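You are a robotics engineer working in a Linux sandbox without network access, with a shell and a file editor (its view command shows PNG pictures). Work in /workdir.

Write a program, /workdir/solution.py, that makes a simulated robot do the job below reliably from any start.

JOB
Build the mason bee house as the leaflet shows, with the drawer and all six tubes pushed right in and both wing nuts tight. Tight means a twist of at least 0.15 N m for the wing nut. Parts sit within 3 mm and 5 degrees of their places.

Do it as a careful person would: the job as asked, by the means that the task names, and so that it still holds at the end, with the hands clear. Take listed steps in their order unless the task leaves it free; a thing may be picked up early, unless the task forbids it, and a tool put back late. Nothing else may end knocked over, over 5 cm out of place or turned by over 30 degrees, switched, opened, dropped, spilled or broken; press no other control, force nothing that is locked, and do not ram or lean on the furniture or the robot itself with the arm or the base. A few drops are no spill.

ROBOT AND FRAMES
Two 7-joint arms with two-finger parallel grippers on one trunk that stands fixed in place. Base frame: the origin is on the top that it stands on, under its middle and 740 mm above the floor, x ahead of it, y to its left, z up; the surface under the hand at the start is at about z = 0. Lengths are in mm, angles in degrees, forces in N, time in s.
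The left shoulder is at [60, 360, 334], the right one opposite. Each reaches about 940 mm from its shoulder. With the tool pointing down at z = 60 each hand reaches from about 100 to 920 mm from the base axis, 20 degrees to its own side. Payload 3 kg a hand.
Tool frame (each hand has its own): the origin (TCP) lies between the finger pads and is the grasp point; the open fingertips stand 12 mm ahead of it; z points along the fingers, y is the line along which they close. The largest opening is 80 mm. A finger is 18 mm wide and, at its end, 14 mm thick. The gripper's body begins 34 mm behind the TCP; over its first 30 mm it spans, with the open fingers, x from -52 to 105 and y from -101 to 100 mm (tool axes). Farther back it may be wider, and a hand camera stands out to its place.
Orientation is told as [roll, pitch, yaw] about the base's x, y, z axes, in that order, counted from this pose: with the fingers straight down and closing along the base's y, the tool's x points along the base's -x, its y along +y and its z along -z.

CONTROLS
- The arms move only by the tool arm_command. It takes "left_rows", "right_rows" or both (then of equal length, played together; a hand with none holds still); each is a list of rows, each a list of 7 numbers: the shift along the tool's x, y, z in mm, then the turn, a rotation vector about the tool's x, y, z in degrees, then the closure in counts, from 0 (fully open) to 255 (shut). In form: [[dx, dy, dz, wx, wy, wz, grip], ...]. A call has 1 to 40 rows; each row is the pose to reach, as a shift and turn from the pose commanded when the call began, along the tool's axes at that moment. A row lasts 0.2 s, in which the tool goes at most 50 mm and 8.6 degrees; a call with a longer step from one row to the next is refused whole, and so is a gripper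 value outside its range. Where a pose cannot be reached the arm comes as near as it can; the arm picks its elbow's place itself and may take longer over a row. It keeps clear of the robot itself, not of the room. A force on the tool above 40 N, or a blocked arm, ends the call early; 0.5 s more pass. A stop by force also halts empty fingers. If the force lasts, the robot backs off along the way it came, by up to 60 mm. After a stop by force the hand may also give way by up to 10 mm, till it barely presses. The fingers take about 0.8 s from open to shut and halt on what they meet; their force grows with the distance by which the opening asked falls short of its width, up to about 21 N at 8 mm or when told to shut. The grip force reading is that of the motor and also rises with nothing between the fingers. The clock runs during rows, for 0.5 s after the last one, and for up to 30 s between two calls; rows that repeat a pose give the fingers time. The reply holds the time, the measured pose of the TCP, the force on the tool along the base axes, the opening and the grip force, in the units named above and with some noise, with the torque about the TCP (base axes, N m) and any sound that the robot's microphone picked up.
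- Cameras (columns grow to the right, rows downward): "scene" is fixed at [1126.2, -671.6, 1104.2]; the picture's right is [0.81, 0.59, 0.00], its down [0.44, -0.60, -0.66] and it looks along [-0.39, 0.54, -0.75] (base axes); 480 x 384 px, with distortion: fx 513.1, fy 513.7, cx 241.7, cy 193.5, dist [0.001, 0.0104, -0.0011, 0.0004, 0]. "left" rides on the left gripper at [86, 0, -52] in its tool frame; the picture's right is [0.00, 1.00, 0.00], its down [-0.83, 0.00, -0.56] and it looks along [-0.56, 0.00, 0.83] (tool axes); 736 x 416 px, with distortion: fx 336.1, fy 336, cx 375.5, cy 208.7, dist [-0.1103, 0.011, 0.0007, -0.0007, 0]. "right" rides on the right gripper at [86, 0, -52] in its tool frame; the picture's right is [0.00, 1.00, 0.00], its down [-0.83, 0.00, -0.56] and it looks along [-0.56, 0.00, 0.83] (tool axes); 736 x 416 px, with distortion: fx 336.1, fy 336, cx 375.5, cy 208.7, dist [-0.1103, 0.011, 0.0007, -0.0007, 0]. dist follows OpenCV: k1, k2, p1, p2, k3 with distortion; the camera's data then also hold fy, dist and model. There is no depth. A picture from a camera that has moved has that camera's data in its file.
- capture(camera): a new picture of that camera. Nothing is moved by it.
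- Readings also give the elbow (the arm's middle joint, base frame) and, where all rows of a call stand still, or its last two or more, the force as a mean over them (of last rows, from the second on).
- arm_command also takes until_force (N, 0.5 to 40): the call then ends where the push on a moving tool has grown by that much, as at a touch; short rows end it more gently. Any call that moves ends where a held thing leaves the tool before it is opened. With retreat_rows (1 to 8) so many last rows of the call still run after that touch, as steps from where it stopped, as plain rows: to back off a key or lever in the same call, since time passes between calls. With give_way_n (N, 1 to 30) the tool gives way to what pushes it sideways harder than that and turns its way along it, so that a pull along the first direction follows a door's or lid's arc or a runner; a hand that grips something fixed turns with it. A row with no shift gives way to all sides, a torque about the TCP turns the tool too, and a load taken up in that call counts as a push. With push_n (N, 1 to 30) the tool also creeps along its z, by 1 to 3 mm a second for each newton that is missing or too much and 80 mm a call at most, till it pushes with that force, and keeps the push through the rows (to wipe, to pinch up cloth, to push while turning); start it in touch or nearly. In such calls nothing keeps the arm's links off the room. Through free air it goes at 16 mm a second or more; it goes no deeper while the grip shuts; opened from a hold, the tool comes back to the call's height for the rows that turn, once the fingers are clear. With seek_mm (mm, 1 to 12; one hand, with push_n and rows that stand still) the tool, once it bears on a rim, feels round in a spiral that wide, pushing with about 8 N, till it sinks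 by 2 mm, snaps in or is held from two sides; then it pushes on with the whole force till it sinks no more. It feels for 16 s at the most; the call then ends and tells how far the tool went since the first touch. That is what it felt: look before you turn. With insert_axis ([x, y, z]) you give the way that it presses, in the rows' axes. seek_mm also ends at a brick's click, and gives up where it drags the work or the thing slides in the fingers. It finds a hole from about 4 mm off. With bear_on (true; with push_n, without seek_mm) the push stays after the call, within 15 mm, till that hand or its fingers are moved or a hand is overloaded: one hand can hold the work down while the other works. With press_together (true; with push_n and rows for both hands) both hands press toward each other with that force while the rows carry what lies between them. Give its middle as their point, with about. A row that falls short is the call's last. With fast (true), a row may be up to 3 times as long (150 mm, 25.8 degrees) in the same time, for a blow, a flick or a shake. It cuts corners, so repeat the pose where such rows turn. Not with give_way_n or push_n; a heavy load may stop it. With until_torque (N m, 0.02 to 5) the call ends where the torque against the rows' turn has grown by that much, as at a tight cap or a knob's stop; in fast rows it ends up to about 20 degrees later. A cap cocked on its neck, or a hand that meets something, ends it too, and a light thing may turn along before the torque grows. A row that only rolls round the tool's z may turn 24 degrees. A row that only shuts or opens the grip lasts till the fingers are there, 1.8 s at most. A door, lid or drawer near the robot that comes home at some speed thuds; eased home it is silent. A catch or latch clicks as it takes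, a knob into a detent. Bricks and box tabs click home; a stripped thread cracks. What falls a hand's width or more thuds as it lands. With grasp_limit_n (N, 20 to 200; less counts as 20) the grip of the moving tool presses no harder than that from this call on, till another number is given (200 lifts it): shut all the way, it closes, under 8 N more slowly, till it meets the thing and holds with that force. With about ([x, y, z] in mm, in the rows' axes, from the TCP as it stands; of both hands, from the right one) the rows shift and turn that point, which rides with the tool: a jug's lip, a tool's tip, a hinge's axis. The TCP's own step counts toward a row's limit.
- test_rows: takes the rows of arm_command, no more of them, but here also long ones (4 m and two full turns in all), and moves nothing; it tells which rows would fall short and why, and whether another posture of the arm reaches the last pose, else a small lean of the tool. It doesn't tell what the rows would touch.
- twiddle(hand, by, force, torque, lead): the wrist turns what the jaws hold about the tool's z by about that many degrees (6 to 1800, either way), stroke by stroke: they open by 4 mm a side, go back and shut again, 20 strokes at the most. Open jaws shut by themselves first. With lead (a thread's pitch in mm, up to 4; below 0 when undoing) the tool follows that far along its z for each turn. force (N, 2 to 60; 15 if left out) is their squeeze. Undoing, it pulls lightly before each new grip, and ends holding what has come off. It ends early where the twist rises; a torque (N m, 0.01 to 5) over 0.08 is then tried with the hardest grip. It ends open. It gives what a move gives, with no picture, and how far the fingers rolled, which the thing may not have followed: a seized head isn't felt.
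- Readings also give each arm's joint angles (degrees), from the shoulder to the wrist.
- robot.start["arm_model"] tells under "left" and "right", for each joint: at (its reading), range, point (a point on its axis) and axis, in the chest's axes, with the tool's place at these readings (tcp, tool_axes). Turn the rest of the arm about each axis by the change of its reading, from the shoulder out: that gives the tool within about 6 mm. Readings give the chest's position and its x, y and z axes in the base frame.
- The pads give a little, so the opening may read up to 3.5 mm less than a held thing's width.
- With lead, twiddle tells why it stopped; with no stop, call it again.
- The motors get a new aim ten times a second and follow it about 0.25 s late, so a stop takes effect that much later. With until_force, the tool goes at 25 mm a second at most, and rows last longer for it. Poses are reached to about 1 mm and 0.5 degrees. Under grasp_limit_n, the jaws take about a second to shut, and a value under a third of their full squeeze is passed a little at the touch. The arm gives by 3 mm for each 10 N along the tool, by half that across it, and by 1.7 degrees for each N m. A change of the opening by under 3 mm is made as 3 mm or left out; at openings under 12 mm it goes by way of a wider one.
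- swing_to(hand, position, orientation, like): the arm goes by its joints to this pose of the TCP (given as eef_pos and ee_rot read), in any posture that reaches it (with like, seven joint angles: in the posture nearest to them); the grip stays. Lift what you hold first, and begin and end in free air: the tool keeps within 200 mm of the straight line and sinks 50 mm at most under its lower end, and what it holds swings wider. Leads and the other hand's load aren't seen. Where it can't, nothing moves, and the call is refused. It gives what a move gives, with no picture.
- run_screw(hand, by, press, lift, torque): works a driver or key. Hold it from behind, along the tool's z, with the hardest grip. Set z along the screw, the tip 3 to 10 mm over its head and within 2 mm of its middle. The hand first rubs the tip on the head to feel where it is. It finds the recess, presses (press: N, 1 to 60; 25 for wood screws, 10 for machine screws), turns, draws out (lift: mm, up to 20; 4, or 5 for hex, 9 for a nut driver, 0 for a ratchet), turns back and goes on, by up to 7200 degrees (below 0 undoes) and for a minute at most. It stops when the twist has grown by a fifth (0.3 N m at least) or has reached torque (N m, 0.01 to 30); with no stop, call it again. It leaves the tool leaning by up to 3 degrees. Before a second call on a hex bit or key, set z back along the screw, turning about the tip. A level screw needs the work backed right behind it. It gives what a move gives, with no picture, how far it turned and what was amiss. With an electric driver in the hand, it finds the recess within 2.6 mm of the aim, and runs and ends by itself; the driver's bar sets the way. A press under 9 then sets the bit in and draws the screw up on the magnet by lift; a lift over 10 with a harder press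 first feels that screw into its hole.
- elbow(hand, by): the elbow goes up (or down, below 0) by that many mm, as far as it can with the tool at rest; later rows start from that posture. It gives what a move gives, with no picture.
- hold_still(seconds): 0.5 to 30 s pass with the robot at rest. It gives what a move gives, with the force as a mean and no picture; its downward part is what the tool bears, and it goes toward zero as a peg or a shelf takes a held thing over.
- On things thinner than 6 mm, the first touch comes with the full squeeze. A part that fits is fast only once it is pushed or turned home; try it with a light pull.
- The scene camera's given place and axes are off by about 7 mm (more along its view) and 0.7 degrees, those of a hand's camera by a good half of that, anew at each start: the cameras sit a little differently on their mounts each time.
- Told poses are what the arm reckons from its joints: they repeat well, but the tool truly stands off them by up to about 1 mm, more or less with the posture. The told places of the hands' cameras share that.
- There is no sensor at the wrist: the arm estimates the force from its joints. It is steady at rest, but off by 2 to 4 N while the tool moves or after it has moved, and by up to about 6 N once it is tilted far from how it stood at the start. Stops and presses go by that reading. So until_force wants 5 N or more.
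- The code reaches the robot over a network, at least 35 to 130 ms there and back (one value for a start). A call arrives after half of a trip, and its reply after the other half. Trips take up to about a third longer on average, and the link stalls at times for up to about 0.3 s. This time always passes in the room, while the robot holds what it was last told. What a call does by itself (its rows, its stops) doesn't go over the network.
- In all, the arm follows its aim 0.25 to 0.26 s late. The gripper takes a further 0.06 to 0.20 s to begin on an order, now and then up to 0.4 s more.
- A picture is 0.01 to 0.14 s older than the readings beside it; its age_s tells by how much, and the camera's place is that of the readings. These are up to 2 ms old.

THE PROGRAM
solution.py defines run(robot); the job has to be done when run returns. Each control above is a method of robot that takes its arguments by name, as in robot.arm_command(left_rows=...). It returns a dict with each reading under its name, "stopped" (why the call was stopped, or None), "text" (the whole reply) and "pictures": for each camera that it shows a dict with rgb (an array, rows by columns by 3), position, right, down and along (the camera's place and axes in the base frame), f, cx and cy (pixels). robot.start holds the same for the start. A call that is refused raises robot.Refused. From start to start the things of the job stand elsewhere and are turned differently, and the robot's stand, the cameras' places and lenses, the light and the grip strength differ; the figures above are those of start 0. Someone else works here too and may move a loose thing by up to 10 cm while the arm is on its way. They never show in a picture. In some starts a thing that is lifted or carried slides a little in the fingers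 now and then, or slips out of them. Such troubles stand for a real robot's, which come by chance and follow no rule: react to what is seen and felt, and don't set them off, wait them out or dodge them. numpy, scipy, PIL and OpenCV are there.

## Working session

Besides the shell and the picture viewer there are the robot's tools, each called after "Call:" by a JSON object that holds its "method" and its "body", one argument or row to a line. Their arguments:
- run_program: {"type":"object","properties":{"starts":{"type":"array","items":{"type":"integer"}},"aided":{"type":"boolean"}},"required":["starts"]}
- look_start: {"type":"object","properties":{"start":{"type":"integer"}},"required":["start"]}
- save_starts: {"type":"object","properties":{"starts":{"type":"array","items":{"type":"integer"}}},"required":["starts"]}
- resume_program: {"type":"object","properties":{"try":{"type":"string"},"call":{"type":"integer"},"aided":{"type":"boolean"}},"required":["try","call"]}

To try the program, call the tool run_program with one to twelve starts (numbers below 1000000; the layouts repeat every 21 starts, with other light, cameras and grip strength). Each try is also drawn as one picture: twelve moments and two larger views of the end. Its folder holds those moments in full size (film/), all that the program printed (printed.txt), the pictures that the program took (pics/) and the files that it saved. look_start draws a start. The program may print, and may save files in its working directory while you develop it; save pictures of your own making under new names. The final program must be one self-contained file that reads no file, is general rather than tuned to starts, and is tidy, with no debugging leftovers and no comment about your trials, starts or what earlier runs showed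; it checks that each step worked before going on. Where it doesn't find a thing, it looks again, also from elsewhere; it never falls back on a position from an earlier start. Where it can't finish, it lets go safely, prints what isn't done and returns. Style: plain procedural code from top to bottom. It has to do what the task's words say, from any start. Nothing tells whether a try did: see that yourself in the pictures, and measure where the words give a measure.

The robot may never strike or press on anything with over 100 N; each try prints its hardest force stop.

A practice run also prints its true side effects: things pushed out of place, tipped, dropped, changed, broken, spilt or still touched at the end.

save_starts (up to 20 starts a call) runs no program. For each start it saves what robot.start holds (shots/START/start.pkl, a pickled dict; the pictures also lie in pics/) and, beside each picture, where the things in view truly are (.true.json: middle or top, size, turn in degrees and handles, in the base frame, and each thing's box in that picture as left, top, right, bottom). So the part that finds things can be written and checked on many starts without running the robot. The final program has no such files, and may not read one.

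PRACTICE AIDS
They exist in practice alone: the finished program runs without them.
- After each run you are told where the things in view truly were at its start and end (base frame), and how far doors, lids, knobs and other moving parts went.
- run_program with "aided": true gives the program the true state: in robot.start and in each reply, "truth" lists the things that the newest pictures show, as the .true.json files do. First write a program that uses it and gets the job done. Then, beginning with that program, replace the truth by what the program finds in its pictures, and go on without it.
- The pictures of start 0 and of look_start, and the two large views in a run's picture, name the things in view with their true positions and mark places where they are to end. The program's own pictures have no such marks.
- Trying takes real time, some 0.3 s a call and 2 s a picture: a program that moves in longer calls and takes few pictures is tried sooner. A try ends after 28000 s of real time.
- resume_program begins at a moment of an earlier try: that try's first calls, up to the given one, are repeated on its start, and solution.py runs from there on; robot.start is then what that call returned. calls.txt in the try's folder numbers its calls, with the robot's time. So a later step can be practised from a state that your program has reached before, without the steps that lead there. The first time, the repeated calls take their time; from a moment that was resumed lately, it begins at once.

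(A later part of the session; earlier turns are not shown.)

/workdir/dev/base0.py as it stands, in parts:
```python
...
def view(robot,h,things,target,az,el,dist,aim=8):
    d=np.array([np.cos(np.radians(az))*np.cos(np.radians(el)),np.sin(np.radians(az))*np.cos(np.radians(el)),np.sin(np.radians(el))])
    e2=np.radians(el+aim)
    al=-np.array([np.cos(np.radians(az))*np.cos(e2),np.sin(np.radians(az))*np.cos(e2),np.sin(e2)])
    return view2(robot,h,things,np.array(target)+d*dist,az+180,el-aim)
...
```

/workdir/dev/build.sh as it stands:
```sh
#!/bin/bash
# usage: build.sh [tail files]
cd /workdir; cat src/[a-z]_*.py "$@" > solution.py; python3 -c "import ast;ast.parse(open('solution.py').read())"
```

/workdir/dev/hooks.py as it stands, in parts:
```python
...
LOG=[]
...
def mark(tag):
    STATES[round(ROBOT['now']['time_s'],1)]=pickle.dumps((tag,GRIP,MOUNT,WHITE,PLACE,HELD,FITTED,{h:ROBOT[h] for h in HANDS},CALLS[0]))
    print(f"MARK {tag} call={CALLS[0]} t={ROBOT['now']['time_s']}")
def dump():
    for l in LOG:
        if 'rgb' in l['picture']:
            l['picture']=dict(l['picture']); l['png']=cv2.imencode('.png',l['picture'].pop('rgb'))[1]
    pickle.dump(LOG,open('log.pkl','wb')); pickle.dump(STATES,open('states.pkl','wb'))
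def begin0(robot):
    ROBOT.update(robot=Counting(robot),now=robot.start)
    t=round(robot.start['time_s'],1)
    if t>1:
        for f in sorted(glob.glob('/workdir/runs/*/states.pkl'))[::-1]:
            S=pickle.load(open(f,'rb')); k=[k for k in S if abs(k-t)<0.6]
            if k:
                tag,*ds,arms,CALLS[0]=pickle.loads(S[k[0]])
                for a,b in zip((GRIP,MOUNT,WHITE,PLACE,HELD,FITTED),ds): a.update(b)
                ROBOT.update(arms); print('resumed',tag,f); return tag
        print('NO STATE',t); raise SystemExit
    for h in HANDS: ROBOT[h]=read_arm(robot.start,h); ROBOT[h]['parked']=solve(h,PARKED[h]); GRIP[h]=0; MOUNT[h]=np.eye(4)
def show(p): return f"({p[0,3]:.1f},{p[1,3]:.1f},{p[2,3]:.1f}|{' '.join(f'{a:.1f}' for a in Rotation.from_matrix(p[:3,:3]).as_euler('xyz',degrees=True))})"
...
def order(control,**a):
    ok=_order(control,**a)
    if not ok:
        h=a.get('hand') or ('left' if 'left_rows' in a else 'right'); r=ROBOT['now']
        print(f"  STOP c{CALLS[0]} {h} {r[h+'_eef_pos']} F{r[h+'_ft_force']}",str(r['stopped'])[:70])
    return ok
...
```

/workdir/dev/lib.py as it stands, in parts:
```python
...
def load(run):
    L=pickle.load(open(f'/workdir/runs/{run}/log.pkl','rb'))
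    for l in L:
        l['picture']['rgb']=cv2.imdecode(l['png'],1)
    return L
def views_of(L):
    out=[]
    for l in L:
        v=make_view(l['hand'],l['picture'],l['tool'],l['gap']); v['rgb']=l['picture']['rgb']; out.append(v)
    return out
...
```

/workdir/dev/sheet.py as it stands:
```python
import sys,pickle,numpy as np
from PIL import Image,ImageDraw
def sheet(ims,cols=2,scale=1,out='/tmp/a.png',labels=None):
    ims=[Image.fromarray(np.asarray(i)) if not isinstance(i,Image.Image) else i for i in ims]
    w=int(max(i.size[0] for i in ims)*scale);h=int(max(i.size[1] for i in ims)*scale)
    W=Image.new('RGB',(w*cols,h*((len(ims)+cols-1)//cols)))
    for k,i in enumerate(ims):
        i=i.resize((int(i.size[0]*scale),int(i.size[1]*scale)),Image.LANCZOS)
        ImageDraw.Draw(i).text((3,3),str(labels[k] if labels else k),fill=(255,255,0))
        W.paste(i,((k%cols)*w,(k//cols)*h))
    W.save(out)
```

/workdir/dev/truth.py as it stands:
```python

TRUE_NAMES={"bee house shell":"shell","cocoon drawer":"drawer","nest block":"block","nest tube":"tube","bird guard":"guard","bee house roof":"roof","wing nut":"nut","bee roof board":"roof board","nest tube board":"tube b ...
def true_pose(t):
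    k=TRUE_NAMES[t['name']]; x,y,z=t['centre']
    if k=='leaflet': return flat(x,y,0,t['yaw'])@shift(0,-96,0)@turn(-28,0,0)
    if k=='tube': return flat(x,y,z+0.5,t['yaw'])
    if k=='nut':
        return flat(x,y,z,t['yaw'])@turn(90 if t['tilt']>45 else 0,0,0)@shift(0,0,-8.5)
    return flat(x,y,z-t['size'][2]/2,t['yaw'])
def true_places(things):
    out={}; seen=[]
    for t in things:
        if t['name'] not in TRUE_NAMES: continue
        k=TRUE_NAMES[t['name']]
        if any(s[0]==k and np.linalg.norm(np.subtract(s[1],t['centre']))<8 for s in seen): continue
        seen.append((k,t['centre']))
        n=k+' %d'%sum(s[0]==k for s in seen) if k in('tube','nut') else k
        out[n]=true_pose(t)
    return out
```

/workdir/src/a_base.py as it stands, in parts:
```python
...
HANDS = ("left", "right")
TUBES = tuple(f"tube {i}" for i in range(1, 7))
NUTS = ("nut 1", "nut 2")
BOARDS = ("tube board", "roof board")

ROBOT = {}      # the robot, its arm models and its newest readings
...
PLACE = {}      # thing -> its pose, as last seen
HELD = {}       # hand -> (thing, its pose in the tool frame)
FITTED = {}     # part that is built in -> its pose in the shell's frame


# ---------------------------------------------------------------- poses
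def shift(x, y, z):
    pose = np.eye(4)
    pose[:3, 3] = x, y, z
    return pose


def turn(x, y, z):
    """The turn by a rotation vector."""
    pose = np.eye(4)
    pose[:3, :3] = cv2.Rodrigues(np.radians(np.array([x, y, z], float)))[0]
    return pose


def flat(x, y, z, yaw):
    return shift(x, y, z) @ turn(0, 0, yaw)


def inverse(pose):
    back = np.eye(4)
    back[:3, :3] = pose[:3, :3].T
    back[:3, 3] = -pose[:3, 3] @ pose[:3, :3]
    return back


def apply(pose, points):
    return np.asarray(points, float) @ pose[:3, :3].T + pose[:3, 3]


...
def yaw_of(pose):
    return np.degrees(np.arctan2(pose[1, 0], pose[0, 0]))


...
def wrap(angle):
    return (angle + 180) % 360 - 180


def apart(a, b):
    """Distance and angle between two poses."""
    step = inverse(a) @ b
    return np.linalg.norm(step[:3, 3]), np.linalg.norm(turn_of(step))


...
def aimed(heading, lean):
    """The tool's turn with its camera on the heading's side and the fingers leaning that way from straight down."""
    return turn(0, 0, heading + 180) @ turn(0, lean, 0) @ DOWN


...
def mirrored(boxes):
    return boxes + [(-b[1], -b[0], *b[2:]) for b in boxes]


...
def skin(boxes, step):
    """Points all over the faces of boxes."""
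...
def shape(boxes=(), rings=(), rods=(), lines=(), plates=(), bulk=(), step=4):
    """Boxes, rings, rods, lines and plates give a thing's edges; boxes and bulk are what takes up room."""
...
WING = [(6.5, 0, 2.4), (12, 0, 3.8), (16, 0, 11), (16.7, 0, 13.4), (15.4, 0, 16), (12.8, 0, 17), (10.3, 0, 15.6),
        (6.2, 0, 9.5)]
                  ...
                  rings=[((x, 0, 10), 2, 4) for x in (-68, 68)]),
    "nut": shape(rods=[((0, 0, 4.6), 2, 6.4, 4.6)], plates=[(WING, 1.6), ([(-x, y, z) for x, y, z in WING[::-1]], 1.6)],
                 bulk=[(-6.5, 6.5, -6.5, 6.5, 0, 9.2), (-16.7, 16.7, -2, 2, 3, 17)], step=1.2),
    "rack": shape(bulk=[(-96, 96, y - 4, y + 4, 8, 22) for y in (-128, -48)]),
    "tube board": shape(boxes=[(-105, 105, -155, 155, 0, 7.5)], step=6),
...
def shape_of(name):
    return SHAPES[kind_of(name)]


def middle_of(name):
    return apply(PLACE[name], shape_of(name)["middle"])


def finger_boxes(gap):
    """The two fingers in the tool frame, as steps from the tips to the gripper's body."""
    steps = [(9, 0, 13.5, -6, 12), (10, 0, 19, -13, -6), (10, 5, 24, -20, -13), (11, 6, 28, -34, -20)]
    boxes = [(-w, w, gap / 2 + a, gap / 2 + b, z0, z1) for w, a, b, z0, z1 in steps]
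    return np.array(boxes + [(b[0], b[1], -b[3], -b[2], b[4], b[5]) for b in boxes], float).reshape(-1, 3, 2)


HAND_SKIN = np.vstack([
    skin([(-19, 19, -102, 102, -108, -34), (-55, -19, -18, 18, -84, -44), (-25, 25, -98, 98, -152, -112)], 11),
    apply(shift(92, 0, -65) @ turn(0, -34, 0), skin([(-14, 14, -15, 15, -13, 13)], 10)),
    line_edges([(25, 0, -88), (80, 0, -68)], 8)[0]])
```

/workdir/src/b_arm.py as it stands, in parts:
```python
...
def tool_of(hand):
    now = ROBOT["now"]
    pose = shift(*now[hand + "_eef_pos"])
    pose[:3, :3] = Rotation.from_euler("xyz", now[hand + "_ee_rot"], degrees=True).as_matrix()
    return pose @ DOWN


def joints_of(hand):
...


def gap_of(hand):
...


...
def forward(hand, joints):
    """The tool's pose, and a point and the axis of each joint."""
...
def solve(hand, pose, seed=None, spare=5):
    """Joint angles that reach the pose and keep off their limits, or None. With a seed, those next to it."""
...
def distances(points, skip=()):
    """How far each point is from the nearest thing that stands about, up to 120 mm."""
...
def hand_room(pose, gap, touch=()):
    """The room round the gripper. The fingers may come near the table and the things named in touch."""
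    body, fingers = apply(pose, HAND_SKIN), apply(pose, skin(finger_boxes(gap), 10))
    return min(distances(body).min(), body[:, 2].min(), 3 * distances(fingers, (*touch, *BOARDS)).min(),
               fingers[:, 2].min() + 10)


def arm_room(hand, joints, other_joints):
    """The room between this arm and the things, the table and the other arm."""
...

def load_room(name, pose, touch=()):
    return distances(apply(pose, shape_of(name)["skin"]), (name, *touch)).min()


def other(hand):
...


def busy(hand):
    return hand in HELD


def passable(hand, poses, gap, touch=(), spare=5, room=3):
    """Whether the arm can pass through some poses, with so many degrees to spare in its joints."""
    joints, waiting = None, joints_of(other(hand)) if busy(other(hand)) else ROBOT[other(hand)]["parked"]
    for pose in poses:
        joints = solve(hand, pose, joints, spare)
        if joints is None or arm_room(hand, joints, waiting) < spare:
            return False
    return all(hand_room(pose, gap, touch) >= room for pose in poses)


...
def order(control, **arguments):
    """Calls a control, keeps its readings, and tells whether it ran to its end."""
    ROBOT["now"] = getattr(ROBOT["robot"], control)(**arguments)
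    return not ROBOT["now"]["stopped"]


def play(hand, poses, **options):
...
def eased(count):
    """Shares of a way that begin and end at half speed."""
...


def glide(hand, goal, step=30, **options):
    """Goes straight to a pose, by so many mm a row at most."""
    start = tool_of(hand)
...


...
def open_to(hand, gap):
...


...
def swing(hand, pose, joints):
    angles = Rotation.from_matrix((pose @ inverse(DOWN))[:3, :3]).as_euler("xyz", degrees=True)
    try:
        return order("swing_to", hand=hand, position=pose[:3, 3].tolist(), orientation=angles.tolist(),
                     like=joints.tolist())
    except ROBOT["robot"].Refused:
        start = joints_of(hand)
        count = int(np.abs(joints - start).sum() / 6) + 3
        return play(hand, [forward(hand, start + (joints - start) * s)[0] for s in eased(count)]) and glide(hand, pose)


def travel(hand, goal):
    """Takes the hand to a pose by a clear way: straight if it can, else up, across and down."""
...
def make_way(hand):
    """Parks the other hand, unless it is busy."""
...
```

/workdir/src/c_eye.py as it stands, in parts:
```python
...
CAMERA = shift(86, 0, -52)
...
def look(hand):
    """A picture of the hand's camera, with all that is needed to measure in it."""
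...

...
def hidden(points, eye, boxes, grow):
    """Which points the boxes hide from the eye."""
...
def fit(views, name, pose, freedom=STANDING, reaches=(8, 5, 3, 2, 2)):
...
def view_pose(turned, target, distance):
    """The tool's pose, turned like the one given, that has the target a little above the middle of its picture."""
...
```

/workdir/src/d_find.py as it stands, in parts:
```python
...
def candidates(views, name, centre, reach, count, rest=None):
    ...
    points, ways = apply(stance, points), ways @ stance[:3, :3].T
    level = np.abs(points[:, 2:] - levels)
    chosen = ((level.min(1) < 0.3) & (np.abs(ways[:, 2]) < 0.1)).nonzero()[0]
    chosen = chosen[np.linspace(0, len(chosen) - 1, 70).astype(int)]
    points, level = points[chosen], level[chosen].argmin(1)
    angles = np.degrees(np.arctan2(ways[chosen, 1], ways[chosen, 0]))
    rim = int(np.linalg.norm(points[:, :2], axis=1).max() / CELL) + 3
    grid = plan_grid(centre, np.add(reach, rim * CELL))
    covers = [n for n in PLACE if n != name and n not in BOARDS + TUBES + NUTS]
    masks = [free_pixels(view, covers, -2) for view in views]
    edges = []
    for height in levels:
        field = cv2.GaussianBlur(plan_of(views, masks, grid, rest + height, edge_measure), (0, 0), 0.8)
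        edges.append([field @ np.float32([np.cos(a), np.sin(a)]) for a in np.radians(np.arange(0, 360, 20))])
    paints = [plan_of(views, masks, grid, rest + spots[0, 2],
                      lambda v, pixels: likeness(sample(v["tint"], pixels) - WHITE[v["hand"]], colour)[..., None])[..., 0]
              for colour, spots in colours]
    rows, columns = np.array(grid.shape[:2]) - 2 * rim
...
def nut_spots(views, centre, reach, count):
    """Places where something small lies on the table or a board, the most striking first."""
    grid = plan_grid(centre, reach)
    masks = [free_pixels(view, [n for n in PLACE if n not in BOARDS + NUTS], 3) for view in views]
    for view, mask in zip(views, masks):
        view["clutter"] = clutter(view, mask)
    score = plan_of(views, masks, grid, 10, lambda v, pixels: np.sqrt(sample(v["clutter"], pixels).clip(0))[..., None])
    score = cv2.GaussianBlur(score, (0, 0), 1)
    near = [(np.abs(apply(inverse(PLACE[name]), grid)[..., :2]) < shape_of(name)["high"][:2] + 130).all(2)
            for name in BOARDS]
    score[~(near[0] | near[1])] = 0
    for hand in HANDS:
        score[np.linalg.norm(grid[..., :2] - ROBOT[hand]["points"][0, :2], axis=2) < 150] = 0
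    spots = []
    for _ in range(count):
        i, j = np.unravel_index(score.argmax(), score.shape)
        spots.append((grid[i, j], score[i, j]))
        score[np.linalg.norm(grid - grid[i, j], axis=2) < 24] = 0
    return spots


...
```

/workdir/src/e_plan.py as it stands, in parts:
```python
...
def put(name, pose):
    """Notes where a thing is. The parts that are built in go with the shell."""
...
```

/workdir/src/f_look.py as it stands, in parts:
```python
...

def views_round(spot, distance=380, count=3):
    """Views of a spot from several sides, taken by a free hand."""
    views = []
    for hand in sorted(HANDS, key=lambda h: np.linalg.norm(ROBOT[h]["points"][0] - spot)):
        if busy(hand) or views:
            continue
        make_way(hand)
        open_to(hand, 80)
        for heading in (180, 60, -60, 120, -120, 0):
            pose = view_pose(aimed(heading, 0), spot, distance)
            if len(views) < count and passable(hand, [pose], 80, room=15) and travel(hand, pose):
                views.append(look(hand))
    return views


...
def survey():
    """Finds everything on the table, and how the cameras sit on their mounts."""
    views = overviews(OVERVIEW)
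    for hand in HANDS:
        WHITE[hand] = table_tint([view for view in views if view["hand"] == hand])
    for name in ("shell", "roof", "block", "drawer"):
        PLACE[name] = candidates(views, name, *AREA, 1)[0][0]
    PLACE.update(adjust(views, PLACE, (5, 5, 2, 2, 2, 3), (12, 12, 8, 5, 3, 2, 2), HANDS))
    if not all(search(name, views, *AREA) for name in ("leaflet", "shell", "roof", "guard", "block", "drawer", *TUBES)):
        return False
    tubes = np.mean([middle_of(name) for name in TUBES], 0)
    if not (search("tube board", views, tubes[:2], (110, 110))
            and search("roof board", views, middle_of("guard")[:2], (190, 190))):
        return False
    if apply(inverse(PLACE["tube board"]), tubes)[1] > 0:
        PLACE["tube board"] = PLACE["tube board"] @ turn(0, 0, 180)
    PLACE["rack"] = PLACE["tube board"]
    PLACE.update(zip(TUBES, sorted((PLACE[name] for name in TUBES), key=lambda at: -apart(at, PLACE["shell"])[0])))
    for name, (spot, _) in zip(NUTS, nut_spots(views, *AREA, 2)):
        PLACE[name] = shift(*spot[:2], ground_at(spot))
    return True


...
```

```bash
cd /workdir && cat > dev/t5.py <<'EOF'
def run(robot):
    tag=begin0(robot)
    try:
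        h='right'; total=0
        for k in range(3):
            out=[]
            while joints_of(h)[6]<60:
                order('arm_command',right_rows=[[0,0,0,0,0,d,255] for d in (5,10)]); r=ROBOT['now']; total+=10
                out.append(f"{r[h+'_wrist_torque'][2]}"+''.join(l[:100] for l in r['text'].split('\n') if 'sound' in l))
                if total%50==0:
                    v=look(h); p,sc=fit([v],'roof',PLACE['roof'],(10,10,.3,.3,.3,10),(12,12,8,5,3,2,2)); PLACE['roof']=p; out.append(f"[{total} yaw {yaw_of(p):.1f} {sc:.1f} gap {gap_of(h)}]")
                    if abs(wrap(yaw_of(p)-93))>12: print(out); return
            print(' '.join(out))
            open_to(h,44); base=tool_of(h); play(h,[base@turn(0,0,-180*s) for s in eased(10)]); open_to(h,0); mark('s')
    finally: dump()
EOF
dev/build.sh dev/hooks.py dev/t5.py
```

```text
(no output)
```

Call:
{"method": "resume_program", "body": {
  "try": "026_start4",
  "call": 231
}}

```text
start 4: the program ran to its end; ended at 403 s after 75 calls; force stops 0; side effects: bee nut0 is still touched; picture: runs/027_start4/film.png
truly, at the start (base frame, mm): bee house shell middle [522.0, 69.0, 78.0], turned 96.0 degrees; cocoon drawer middle [649.0, 275.0, 21.0], turned 90.0 degrees; nest block middle [397.0, -260.0, 50.0], turned -66.0 degrees; nest tube middle [633.0, -255.0, 22.0], turned 90.0 degrees; nest tube middle [633.0, -223.0, 22.0], turned 90.0 degrees; nest tube middle [633.0, -191.0, 22.0], turned 90.0 degrees; nest tube middle [633.0, -159.0, 22.0], turned 90.0 degrees; nest tube middle [633.0, -127.0, 22.0], turned 90.0 degrees; nest tube middle [633.0, -95.0, 22.0], turned 90.0 degrees; bird guard middle [595.0, 410.0, 52.0], turned -180.0 degrees; bee house roof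 middle [484.0, 285.0, 22.0], turned 90.0 degrees; wing nut middle [500.0, -105.0, 16.0], turned 90.0 degrees; wing nut middle [443.0, -112.0, 15.0], turned -124.0 degrees; bee roof board middle [545.0, 310.0, 13.0], turned 90.0 degrees; nest tube board middle [545.0, -175.0, 11.0], turned 90.0 degrees; bee house leaflet middle [206.0, -6.0, 133.0], turned 88.0 degrees
truly, at the end (base frame, mm): bee house shell middle [527.0, 70.0, 78.0], turned 93.0 degrees; cocoon drawer middle [649.0, 275.0, 21.0], turned 90.0 degrees; nest block middle [397.0, -260.0, 50.0], turned -66.0 degrees; nest tube middle [633.0, -255.0, 22.0], turned 90.0 degrees; nest tube middle [633.0, -223.0, 22.0], turned 90.0 degrees; nest tube middle [633.0, -191.0, 22.0], turned 90.0 degrees; nest tube middle [633.0, -159.0, 22.0], turned 90.0 degrees; nest tube middle [633.0, -127.0, 22.0], turned 90.0 degrees; nest tube middle [633.0, -95.0, 22.0], turned 90.0 degrees; bird guard middle [595.0, 410.0, 52.0], turned -180.0 degrees; bee house roof middle [533.0, 71.0, 150.0], turned 93.0 degrees; wing nut middle [535.0, 2.0, 156.0], turned 151.0 degrees; wing nut middle [442.0, -114.0, 15.0], turned -124.0 degrees; nest tube board middle [545.0, -175.0, 11.0], turned 90.0 degrees; bee house leaflet middle [206.0, -6.0, 133.0], turned 88.0 degrees; bee roof board middle [545.0, 310.0, 13.0], turned 90.0 degrees
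resumed stop /workdir/runs/026_start4/states.pkl
-0.12 -0.1 0.08 -0.06 0.05 [50 yaw 93.3 0.6 gap 12.6] 0.05 -0.1 -0.1 -0.11 -0.1 [100 yaw 93.1 0.9 gap 12.6] -0.15 -0.24
MARK s call=250 t=345.9
0.11 -0.04 0.12 [150 yaw 93.3 0.7 gap 12.6] -0.08 0.02 0.0 -0.14 -0.13 [200 yaw 93.4 0.6 gap 12.6] -0.14 -0.19 0.01 -0.06 0.15 [250 yaw 92.8 0.8 gap 12.6] -0.04 -0.11 -0.04 0.12 -0.02 [300 yaw 93.1 0.6 gap 12.6]
MARK s call=279 t=374.9
-0.13 0.01 -0.24 -0.05 -0.12 [350 yaw 92.5 0.7 gap 12.6] -0.26 -0.05 -0.04 -0.2 -0.06 [400 yaw 92.3 0.6 gap 12.4] -0.03 0.05 -0.11 0.02 -0.06 [450 yaw 91.5 0.7 gap 12.4] -0.16 -0.23 -0.03
MARK s call=306 t=403.2
```

```bash
cd /workdir && sed -i 's/for k in range(3):/for k in range(5):/' dev/t5.py && dev/build.sh dev/hooks.py dev/t5.py
```

```text
(no output)
```

Call:
{"method": "resume_program", "body": {
  "try": "027_start4",
  "call": 306
}}

```text
start 4: the program ran to its end; ended at 535 s after 141 calls; force stops 0; side effects: bee nut0 is still touched; picture: runs/028_start4/film.png
truly, at the start (base frame, mm): bee house shell middle [522.0, 69.0, 78.0], turned 96.0 degrees; cocoon drawer middle [649.0, 275.0, 21.0], turned 90.0 degrees; nest block middle [397.0, -260.0, 50.0], turned -66.0 degrees; nest tube middle [633.0, -255.0, 22.0], turned 90.0 degrees; nest tube middle [633.0, -223.0, 22.0], turned 90.0 degrees; nest tube middle [633.0, -191.0, 22.0], turned 90.0 degrees; nest tube middle [633.0, -159.0, 22.0], turned 90.0 degrees; nest tube middle [633.0, -127.0, 22.0], turned 90.0 degrees; nest tube middle [633.0, -95.0, 22.0], turned 90.0 degrees; bird guard middle [595.0, 410.0, 52.0], turned -180.0 degrees; bee house roof middle [484.0, 285.0, 22.0], turned 90.0 degrees; wing nut middle [500.0, -105.0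, 16.0], turned 90.0 degrees; wing nut middle [443.0, -112.0, 15.0], turned -124.0 degrees; bee roof board middle [545.0, 310.0, 13.0], turned 90.0 degrees; nest tube board middle [545.0, -175.0, 11.0], turned 90.0 degrees; bee house leaflet middle [206.0, -6.0, 133.0], turned 88.0 degrees
truly, at the end (base frame, mm): bee house shell middle [578.0, 55.0, 78.0], turned 46.0 degrees; cocoon drawer middle [649.0, 275.0, 21.0], turned 90.0 degrees; nest block middle [359.0, -317.0, 50.0], turned -84.0 degrees; nest tube middle [585.0, -384.0, 22.0], turned 73.0 degrees; nest tube middle [595.0, -353.0, 22.0], turned 73.0 degrees; nest tube middle [604.0, -323.0, 22.0], turned 73.0 degrees; nest tube middle [614.0, -292.0, 22.0], turned 73.0 degrees; nest tube middle [624.0, -262.0, 22.0], turned 73.0 degrees; nest tube middle [633.0, -231.0, 22.0], turned 72.0 degrees; bird guard middle [595.0, 410.0, 52.0], turned -180.0 degrees; bee house roof middle [584.0, 51.0, 150.0], turned 46.0 degrees; wing nut middle [536.0, 2.0, 155.0], turned -10.0 degrees; wing nut middle [446.0, -191.0, 15.0], turned -142.0 degrees; nest tube board middle [525.0, -281.0, 11.0], turned 72.0 degrees; bee house leaflet middle [206.0, -6.0, 133.0], turned 88.0 degrees; bee roof board middle [545.0, 310.0, 13.0], turned 90.0 degrees
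resumed s /workdir/runs/027_start4/states.pkl
-0.22 -0.06 -0.08 -0.18 -0.02 [50 yaw 92.5 0.7 gap 12.4] -0.14 0.01 -0.11 -0.03 0.01 [100 yaw 91.0 0.6 gap 11.8] 0.08 0.1 0.06 0.18 -0.05 [150 yaw 90.3 0.1 gap 12.0] 0.04 0.09 0.13
MARK s call=333 t=429.2
0.11 0.07 [200 yaw 88.7 0.1 gap 12.0] 0.26 -0.18 0.11 0.3 0.2 [250 yaw 90.6 0.0 gap 12.0] 0.22 0.14 0.09 0.21 0.16 [300 yaw 93.6 0.2 gap 12.0] 0.16 0.15 0.08 0.14 0.21 [350 yaw 93.6 0.2 gap 11.8] -0.05
MARK s call=362 t=455.8
-0.03 0.06 0.12 0.23 [400 yaw 91.2 0.3 gap 11.8] 0.02 0.16 -0.01 0.14 -0.05 [450 yaw 89.6 0.2 gap 11.8] 0.27 0.15 0.13 0.12 0.04 [500 yaw 84.0 0.6 gap 11.8] -0.02 0.07 0.09 0.1
MARK s call=389 t=481.1
0.11 [550 yaw 84.6 0.1 gap 11.8] 0.0 0.26 0.04 0.07 -0.03 [600 yaw 84.0 0.0 gap 11.8] -0.07 0.12 -0.05 0.14 0.12 [650 yaw 84.7 0.1 gap 11.8] 0.06 0.03 0.02 -0.02 0.18 [700 yaw 84.8 0.2 gap 11.8] 0.3 0.0
MARK s call=418 t=508.1
0.04 0.13 0.31 [750 yaw 87.2 0.1 gap 11.8] 0.08 -0.08 0.25 -0.07 0.05 [800 yaw 87.1 0.1 gap 11.8] 0.02 0.11 0.12 -0.03 0.13 [850 yaw 95.9 0.5 gap 11.8] 0.26 0.22 0.16 0.01 0.09 [900 yaw 95.9 0.1 gap 11.8]
MARK s call=447 t=534.8
```

```bash
cd /workdir && python3 - <<'EOF'
exec(open('/workdir/dev/lib.py').read())
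L=load('028_start4')
sheet([views_of([l])[0]['rgb'][:,100:650] for l in L[:16]],4,scale=0.8,labels=[f"{50*(i+1)} tool {yaw_of(l['tool']):.0f}" for i,l in enumerate(L)])
EOF
```

```text
(no output)
```

View /tmp/a.png

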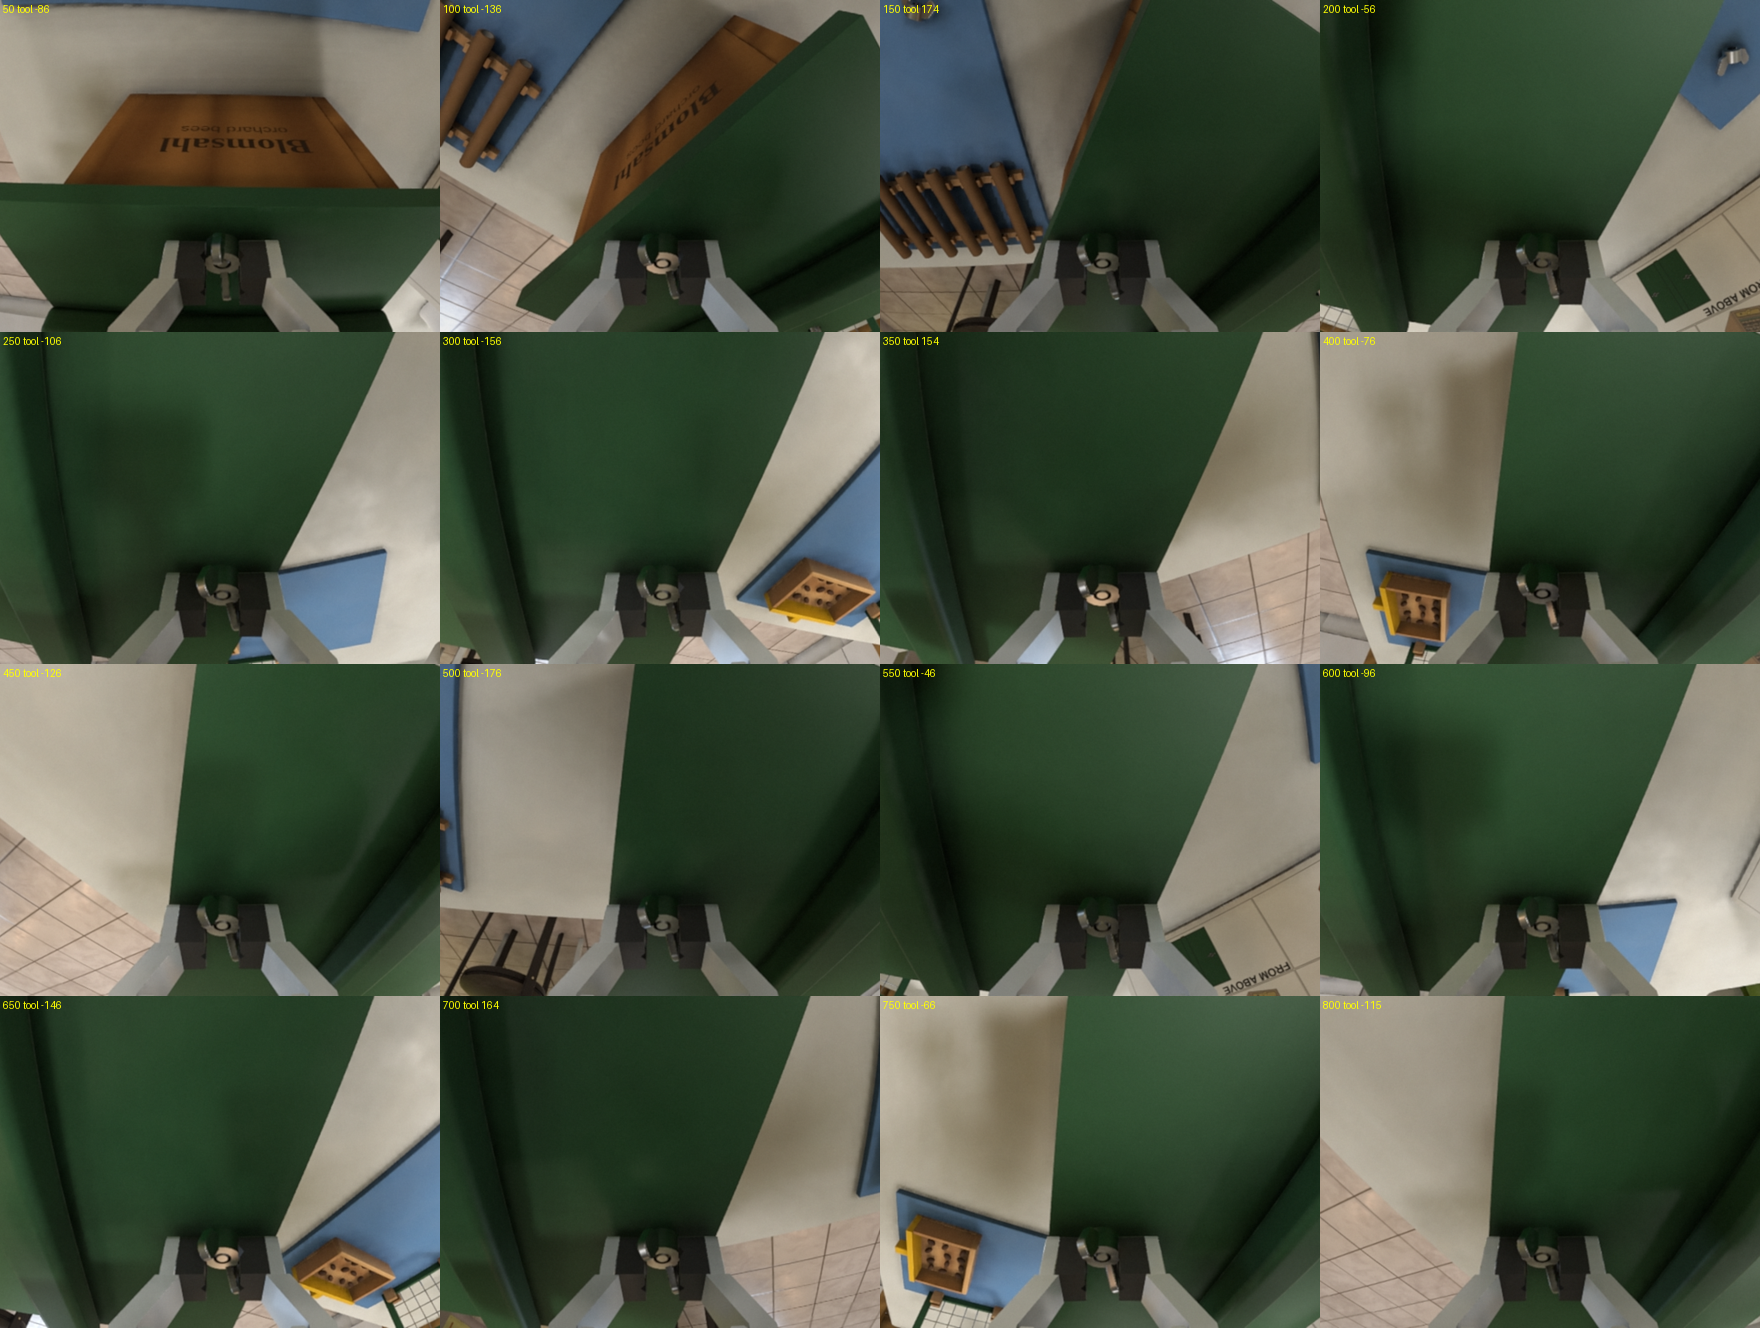

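```bash
cd /workdir && cp -r src /tmp/src_bak1 && python3 - <<'EOF'
def sub(p,pairs):
    s=open(p).read()
    for a,b in pairs:
        assert s.count(a)==1,(p,a,s.count(a))
        s=s.replace(a,b)
    open(p,'w').write(s)
sub('src/a_base.py',[
('''FITTED = {}     # part that is built in -> its pose in the shell's frame
''','''FITTED = {}     # part that is built in -> its pose in the shell's frame
HOLDING = set()     # the hands that hold the house still
'''),
('''    "nut": shape(rods=[((0, 0, 4.6), 2, 6.4, 4.6)], plates=[(WING, 1.6), ([(-x, y, z) for x, y, z in WING[::-1]], 1.6)],
                 bulk=[(-6.5, 6.5, -6.5, 6.5, 0, 9.2), (-16.7, 16.7, -2, 2, 3, 17)], step=1.2),
''','''    "nut": shape(rods=[((0, 0, 4.6), 2, 6.8, 4.6)], plates=[(WING, 1.7), ([(-x, y, z) for x, y, z in WING[::-1]], 1.7)],
                 bulk=[(-7, 7, -7, 7, 0, 9.2), (-16.7, 16.7, -2, 2, 3, 17)], step=1.2),
    "spot": shape(bulk=[(-20, 20, -20, 20, 0, 17)]),
    "stand": shape(bulk=mirrored([(33, 57, -11, 11, 0, 18)])),
'''),
('''NUTS = ("nut 1", "nut 2")
''','''NUTS = ("nut 1", "nut 2")
SPOTS = ("spot 1", "spot 2")        # where the nuts seem to lie, till they are seen from nearby
'''),
])
sub('src/b_arm.py',[
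('''    """The room round the gripper. The fingers may come near the table and the things named in touch."""
    body, fingers = apply(pose, HAND_SKIN), apply(pose, skin(finger_boxes(gap), 10))
    return min(distances(body).min(), body[:, 2].min(), 3 * distances(fingers, (*touch, *BOARDS)).min(),
               fingers[:, 2].min() + 10)
''','''    """The room round the gripper. The fingers need a third as much, and none from the things named in touch."""
    body, fingers = apply(pose, HAND_SKIN), apply(pose, skin(finger_boxes(gap), 10))
    return min(distances(body).min(), body[:, 2].min(), 3 * distances(fingers, touch).min(), 3 * fingers[:, 2].min())
'''),
('''    return hand in HELD


def passable(hand, poses, gap, touch=(), spare=5, room=3):
    """Whether the arm can pass through some poses, with so many degrees to spare in its joints."""
    joints, waiting = None, joints_of(other(hand)) if busy(other(hand)) else ROBOT[other(hand)]["parked"]
    for pose in poses:
        joints = solve(hand, pose, joints, spare)
        if joints is None or arm_room(hand, joints, waiting) < spare:
            return False
    return all(hand_room(pose, gap, touch) >= room for pose in poses)
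''','''    return hand in HELD or hand in HOLDING


def passable(hand, poses, gap, touch=(), spare=5, room=3, other_joints=None):
    """Whether the arm can pass through some poses, with so many degrees to spare in its joints."""
    if other_joints is None:
        other_joints = joints_of(other(hand)) if busy(other(hand)) else ROBOT[other(hand)]["parked"]
    joints = None
    for pose in poses:
        joints = solve(hand, pose, joints, spare)
        if joints is None or arm_room(hand, joints, other_joints) < spare:
            return False
    return all(hand_room(pose, gap, touch) >= room for pose in poses)
'''),
('''    """Calls a control, keeps its readings, and tells whether it ran to its end."""
    ROBOT["now"] = getattr(ROBOT["robot"], control)(**arguments)
    return not ROBOT["now"]["stopped"]
''','''    """Calls a control, keeps its readings, and tells whether it ran to its end. A refusal gives None."""
    try:
        ROBOT["now"] = getattr(ROBOT["robot"], control)(**arguments)
    except ROBOT["robot"].Refused:
        return None
    return not ROBOT["now"]["stopped"]
'''),
('''    try:
        return order("swing_to", hand=hand, position=pose[:3, 3].tolist(), orientation=angles.tolist(),
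                     like=joints.tolist())
    except ROBOT["robot"].Refused:
        start = joints_of(hand)
        count = int(np.abs(joints - start).sum() / 6) + 3
        return play(hand, [forward(hand, start + (joints - start) * s)[0] for s in eased(count)]) and glide(hand, pose)
''','''    done = order("swing_to", hand=hand, position=pose[:3, 3].tolist(), orientation=angles.tolist(), like=joints.tolist())
    if done is not None:
        return done
    start = joints_of(hand)
    count = int(np.abs(joints - start).sum() / 6) + 3
    return play(hand, [forward(hand, start + (joints - start) * s)[0] for s in eased(count)]) and glide(hand, pose)
'''),
])
sub('src/d_find.py',[
('''    covers = [n for n in PLACE if n != name and n not in BOARDS + TUBES + NUTS]
''','''    covers = [n for n in PLACE if n != name and n not in BOARDS + TUBES + NUTS + SPOTS]
'''),
('''if n not in BOARDS + NUTS], 3)''','''if n not in BOARDS + SPOTS], 3)'''),
])
EOF
cat >> src/d_find.py <<'EOF'


LYING = shift(0, 0, 6.9) @ turn(90, 0, 0) @ shift(0, 0, -8.5)


def nut_at(views, name, spot):
    """Looks whether a nut stands or lies at a spot, and if so notes its pose."""
    starts = [(flat(*spot, yaw), (5, 5, 1, 1, 1, 15)) for yaw in range(0, 180, 30)]
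    starts += [(flat(*spot, yaw) @ LYING, (5, 1, 5, 3, 15, 8)) for yaw in range(0, 360, 30)]
    pose, score = max((fit(views, name, *start, (12, 8, 5, 3, 2)) for start in starts), key=lambda entry: entry[1])
    if score > 0.55:
        put(name, pose)
    return score > 0.55
EOF
cat > dev/t6.py <<'EOF'
def run(robot):
    tag=begin0(robot)
    try:
        if not survey(): return
        for s in SPOTS:
            n=len(LOG); views_round(middle_of(s),190,2); print(s,show(PLACE[s]),n,len(LOG))
    finally: dump()
EOF
python3 - <<'EOF'
exec(open('/workdir/dev/lib.py').read().split('def load')[0].replace("for f in sorted","if 0:\n  for f in sorted"))
def sub(p,pairs):
    s=open(p).read()
    for a,b in pairs:
        assert s.count(a)==1,(p,a,s.count(a))
        s=s.replace(a,b)
    open(p,'w').write(s)
sub('/workdir/src/f_look.py',[
('''def views_round(spot, distance=380, count=3):
    """Views of a spot from several sides, taken by a free hand."""
    views = []
    for hand in sorted(HANDS, key=lambda h: np.linalg.norm(ROBOT[h]["points"][0] - spot)):
        if busy(hand) or views:
            continue
        make_way(hand)
        open_to(hand, 80)
        for heading in (180, 60, -60, 120, -120, 0):
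            pose = view_pose(aimed(heading, 0), spot, distance)
            if len(views) < count and passable(hand, [pose], 80, room=15) and travel(hand, pose):
                views.append(look(hand))
    return views
''','''def in_sight(spot, tool):
    """Whether no tall thing stands between a hand's camera and the ground round a spot."""
    points = np.array([spot + (x, y, 0) for x in (-15, 15) for y in (-15, 15)])
    eye = (tool @ CAMERA)[:3, 3]
    return not any(hidden(apply(inverse(PLACE[n]), points), apply(inverse(PLACE[n]), eye), shape_of(n)["solid"], 0).any()
                   for n in ("shell", "roof", "block", "leaflet") if n in PLACE)


def views_round(spot, distance=380, count=3):
    """Views of a spot from several sides, taken by a free hand."""
    views = []
    for hand in sorted(HANDS, key=lambda h: np.linalg.norm(ROBOT[h]["points"][0] - spot)):
        if busy(hand) or views:
            continue
        make_way(hand)
        open_to(hand, 80)
        for farther, lean in ((0, 0), (40, -15), (110, -25)):
            for heading in (180, 60, -60, 120, -120, 0):
                pose = view_pose(aimed(heading, lean), spot, distance + farther)
                if (len(views) < count and all(apart(pose, view["tool"])[1] > 50 for view in views)
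                        and in_sight(spot, pose) and passable(hand, [pose], 80, room=15) and travel(hand, pose)):
                    views.append(look(hand))
    return views
'''),
('''    PLACE["rack"] = PLACE["tube board"]
''','''    PLACE["rack"], PLACE["stand"] = PLACE["tube board"], PLACE["guard"]
'''),
('for name, (spot, _) in zip(NUTS, nut_spots','for name, (spot, _) in zip(SPOTS, nut_spots'),
])
EOF
sed -i 's/for a,b in zip((GRIP,MOUNT,WHITE,PLACE,HELD,FITTED),ds): a.update(b)/for a,b in zip((GRIP,MOUNT,WHITE,PLACE,HELD,FITTED,HOLDING),ds): a.update(b)/; s/pickle.dumps((tag,GRIP,MOUNT,WHITE,PLACE,HELD,FITTED,{h/pickle.dumps((tag,GRIP,MOUNT,WHITE,PLACE,HELD,FITTED,HOLDING,{h/' dev/hooks.py
dev/build.sh dev/hooks.py dev/t6.py
```

```text
(no output)
```

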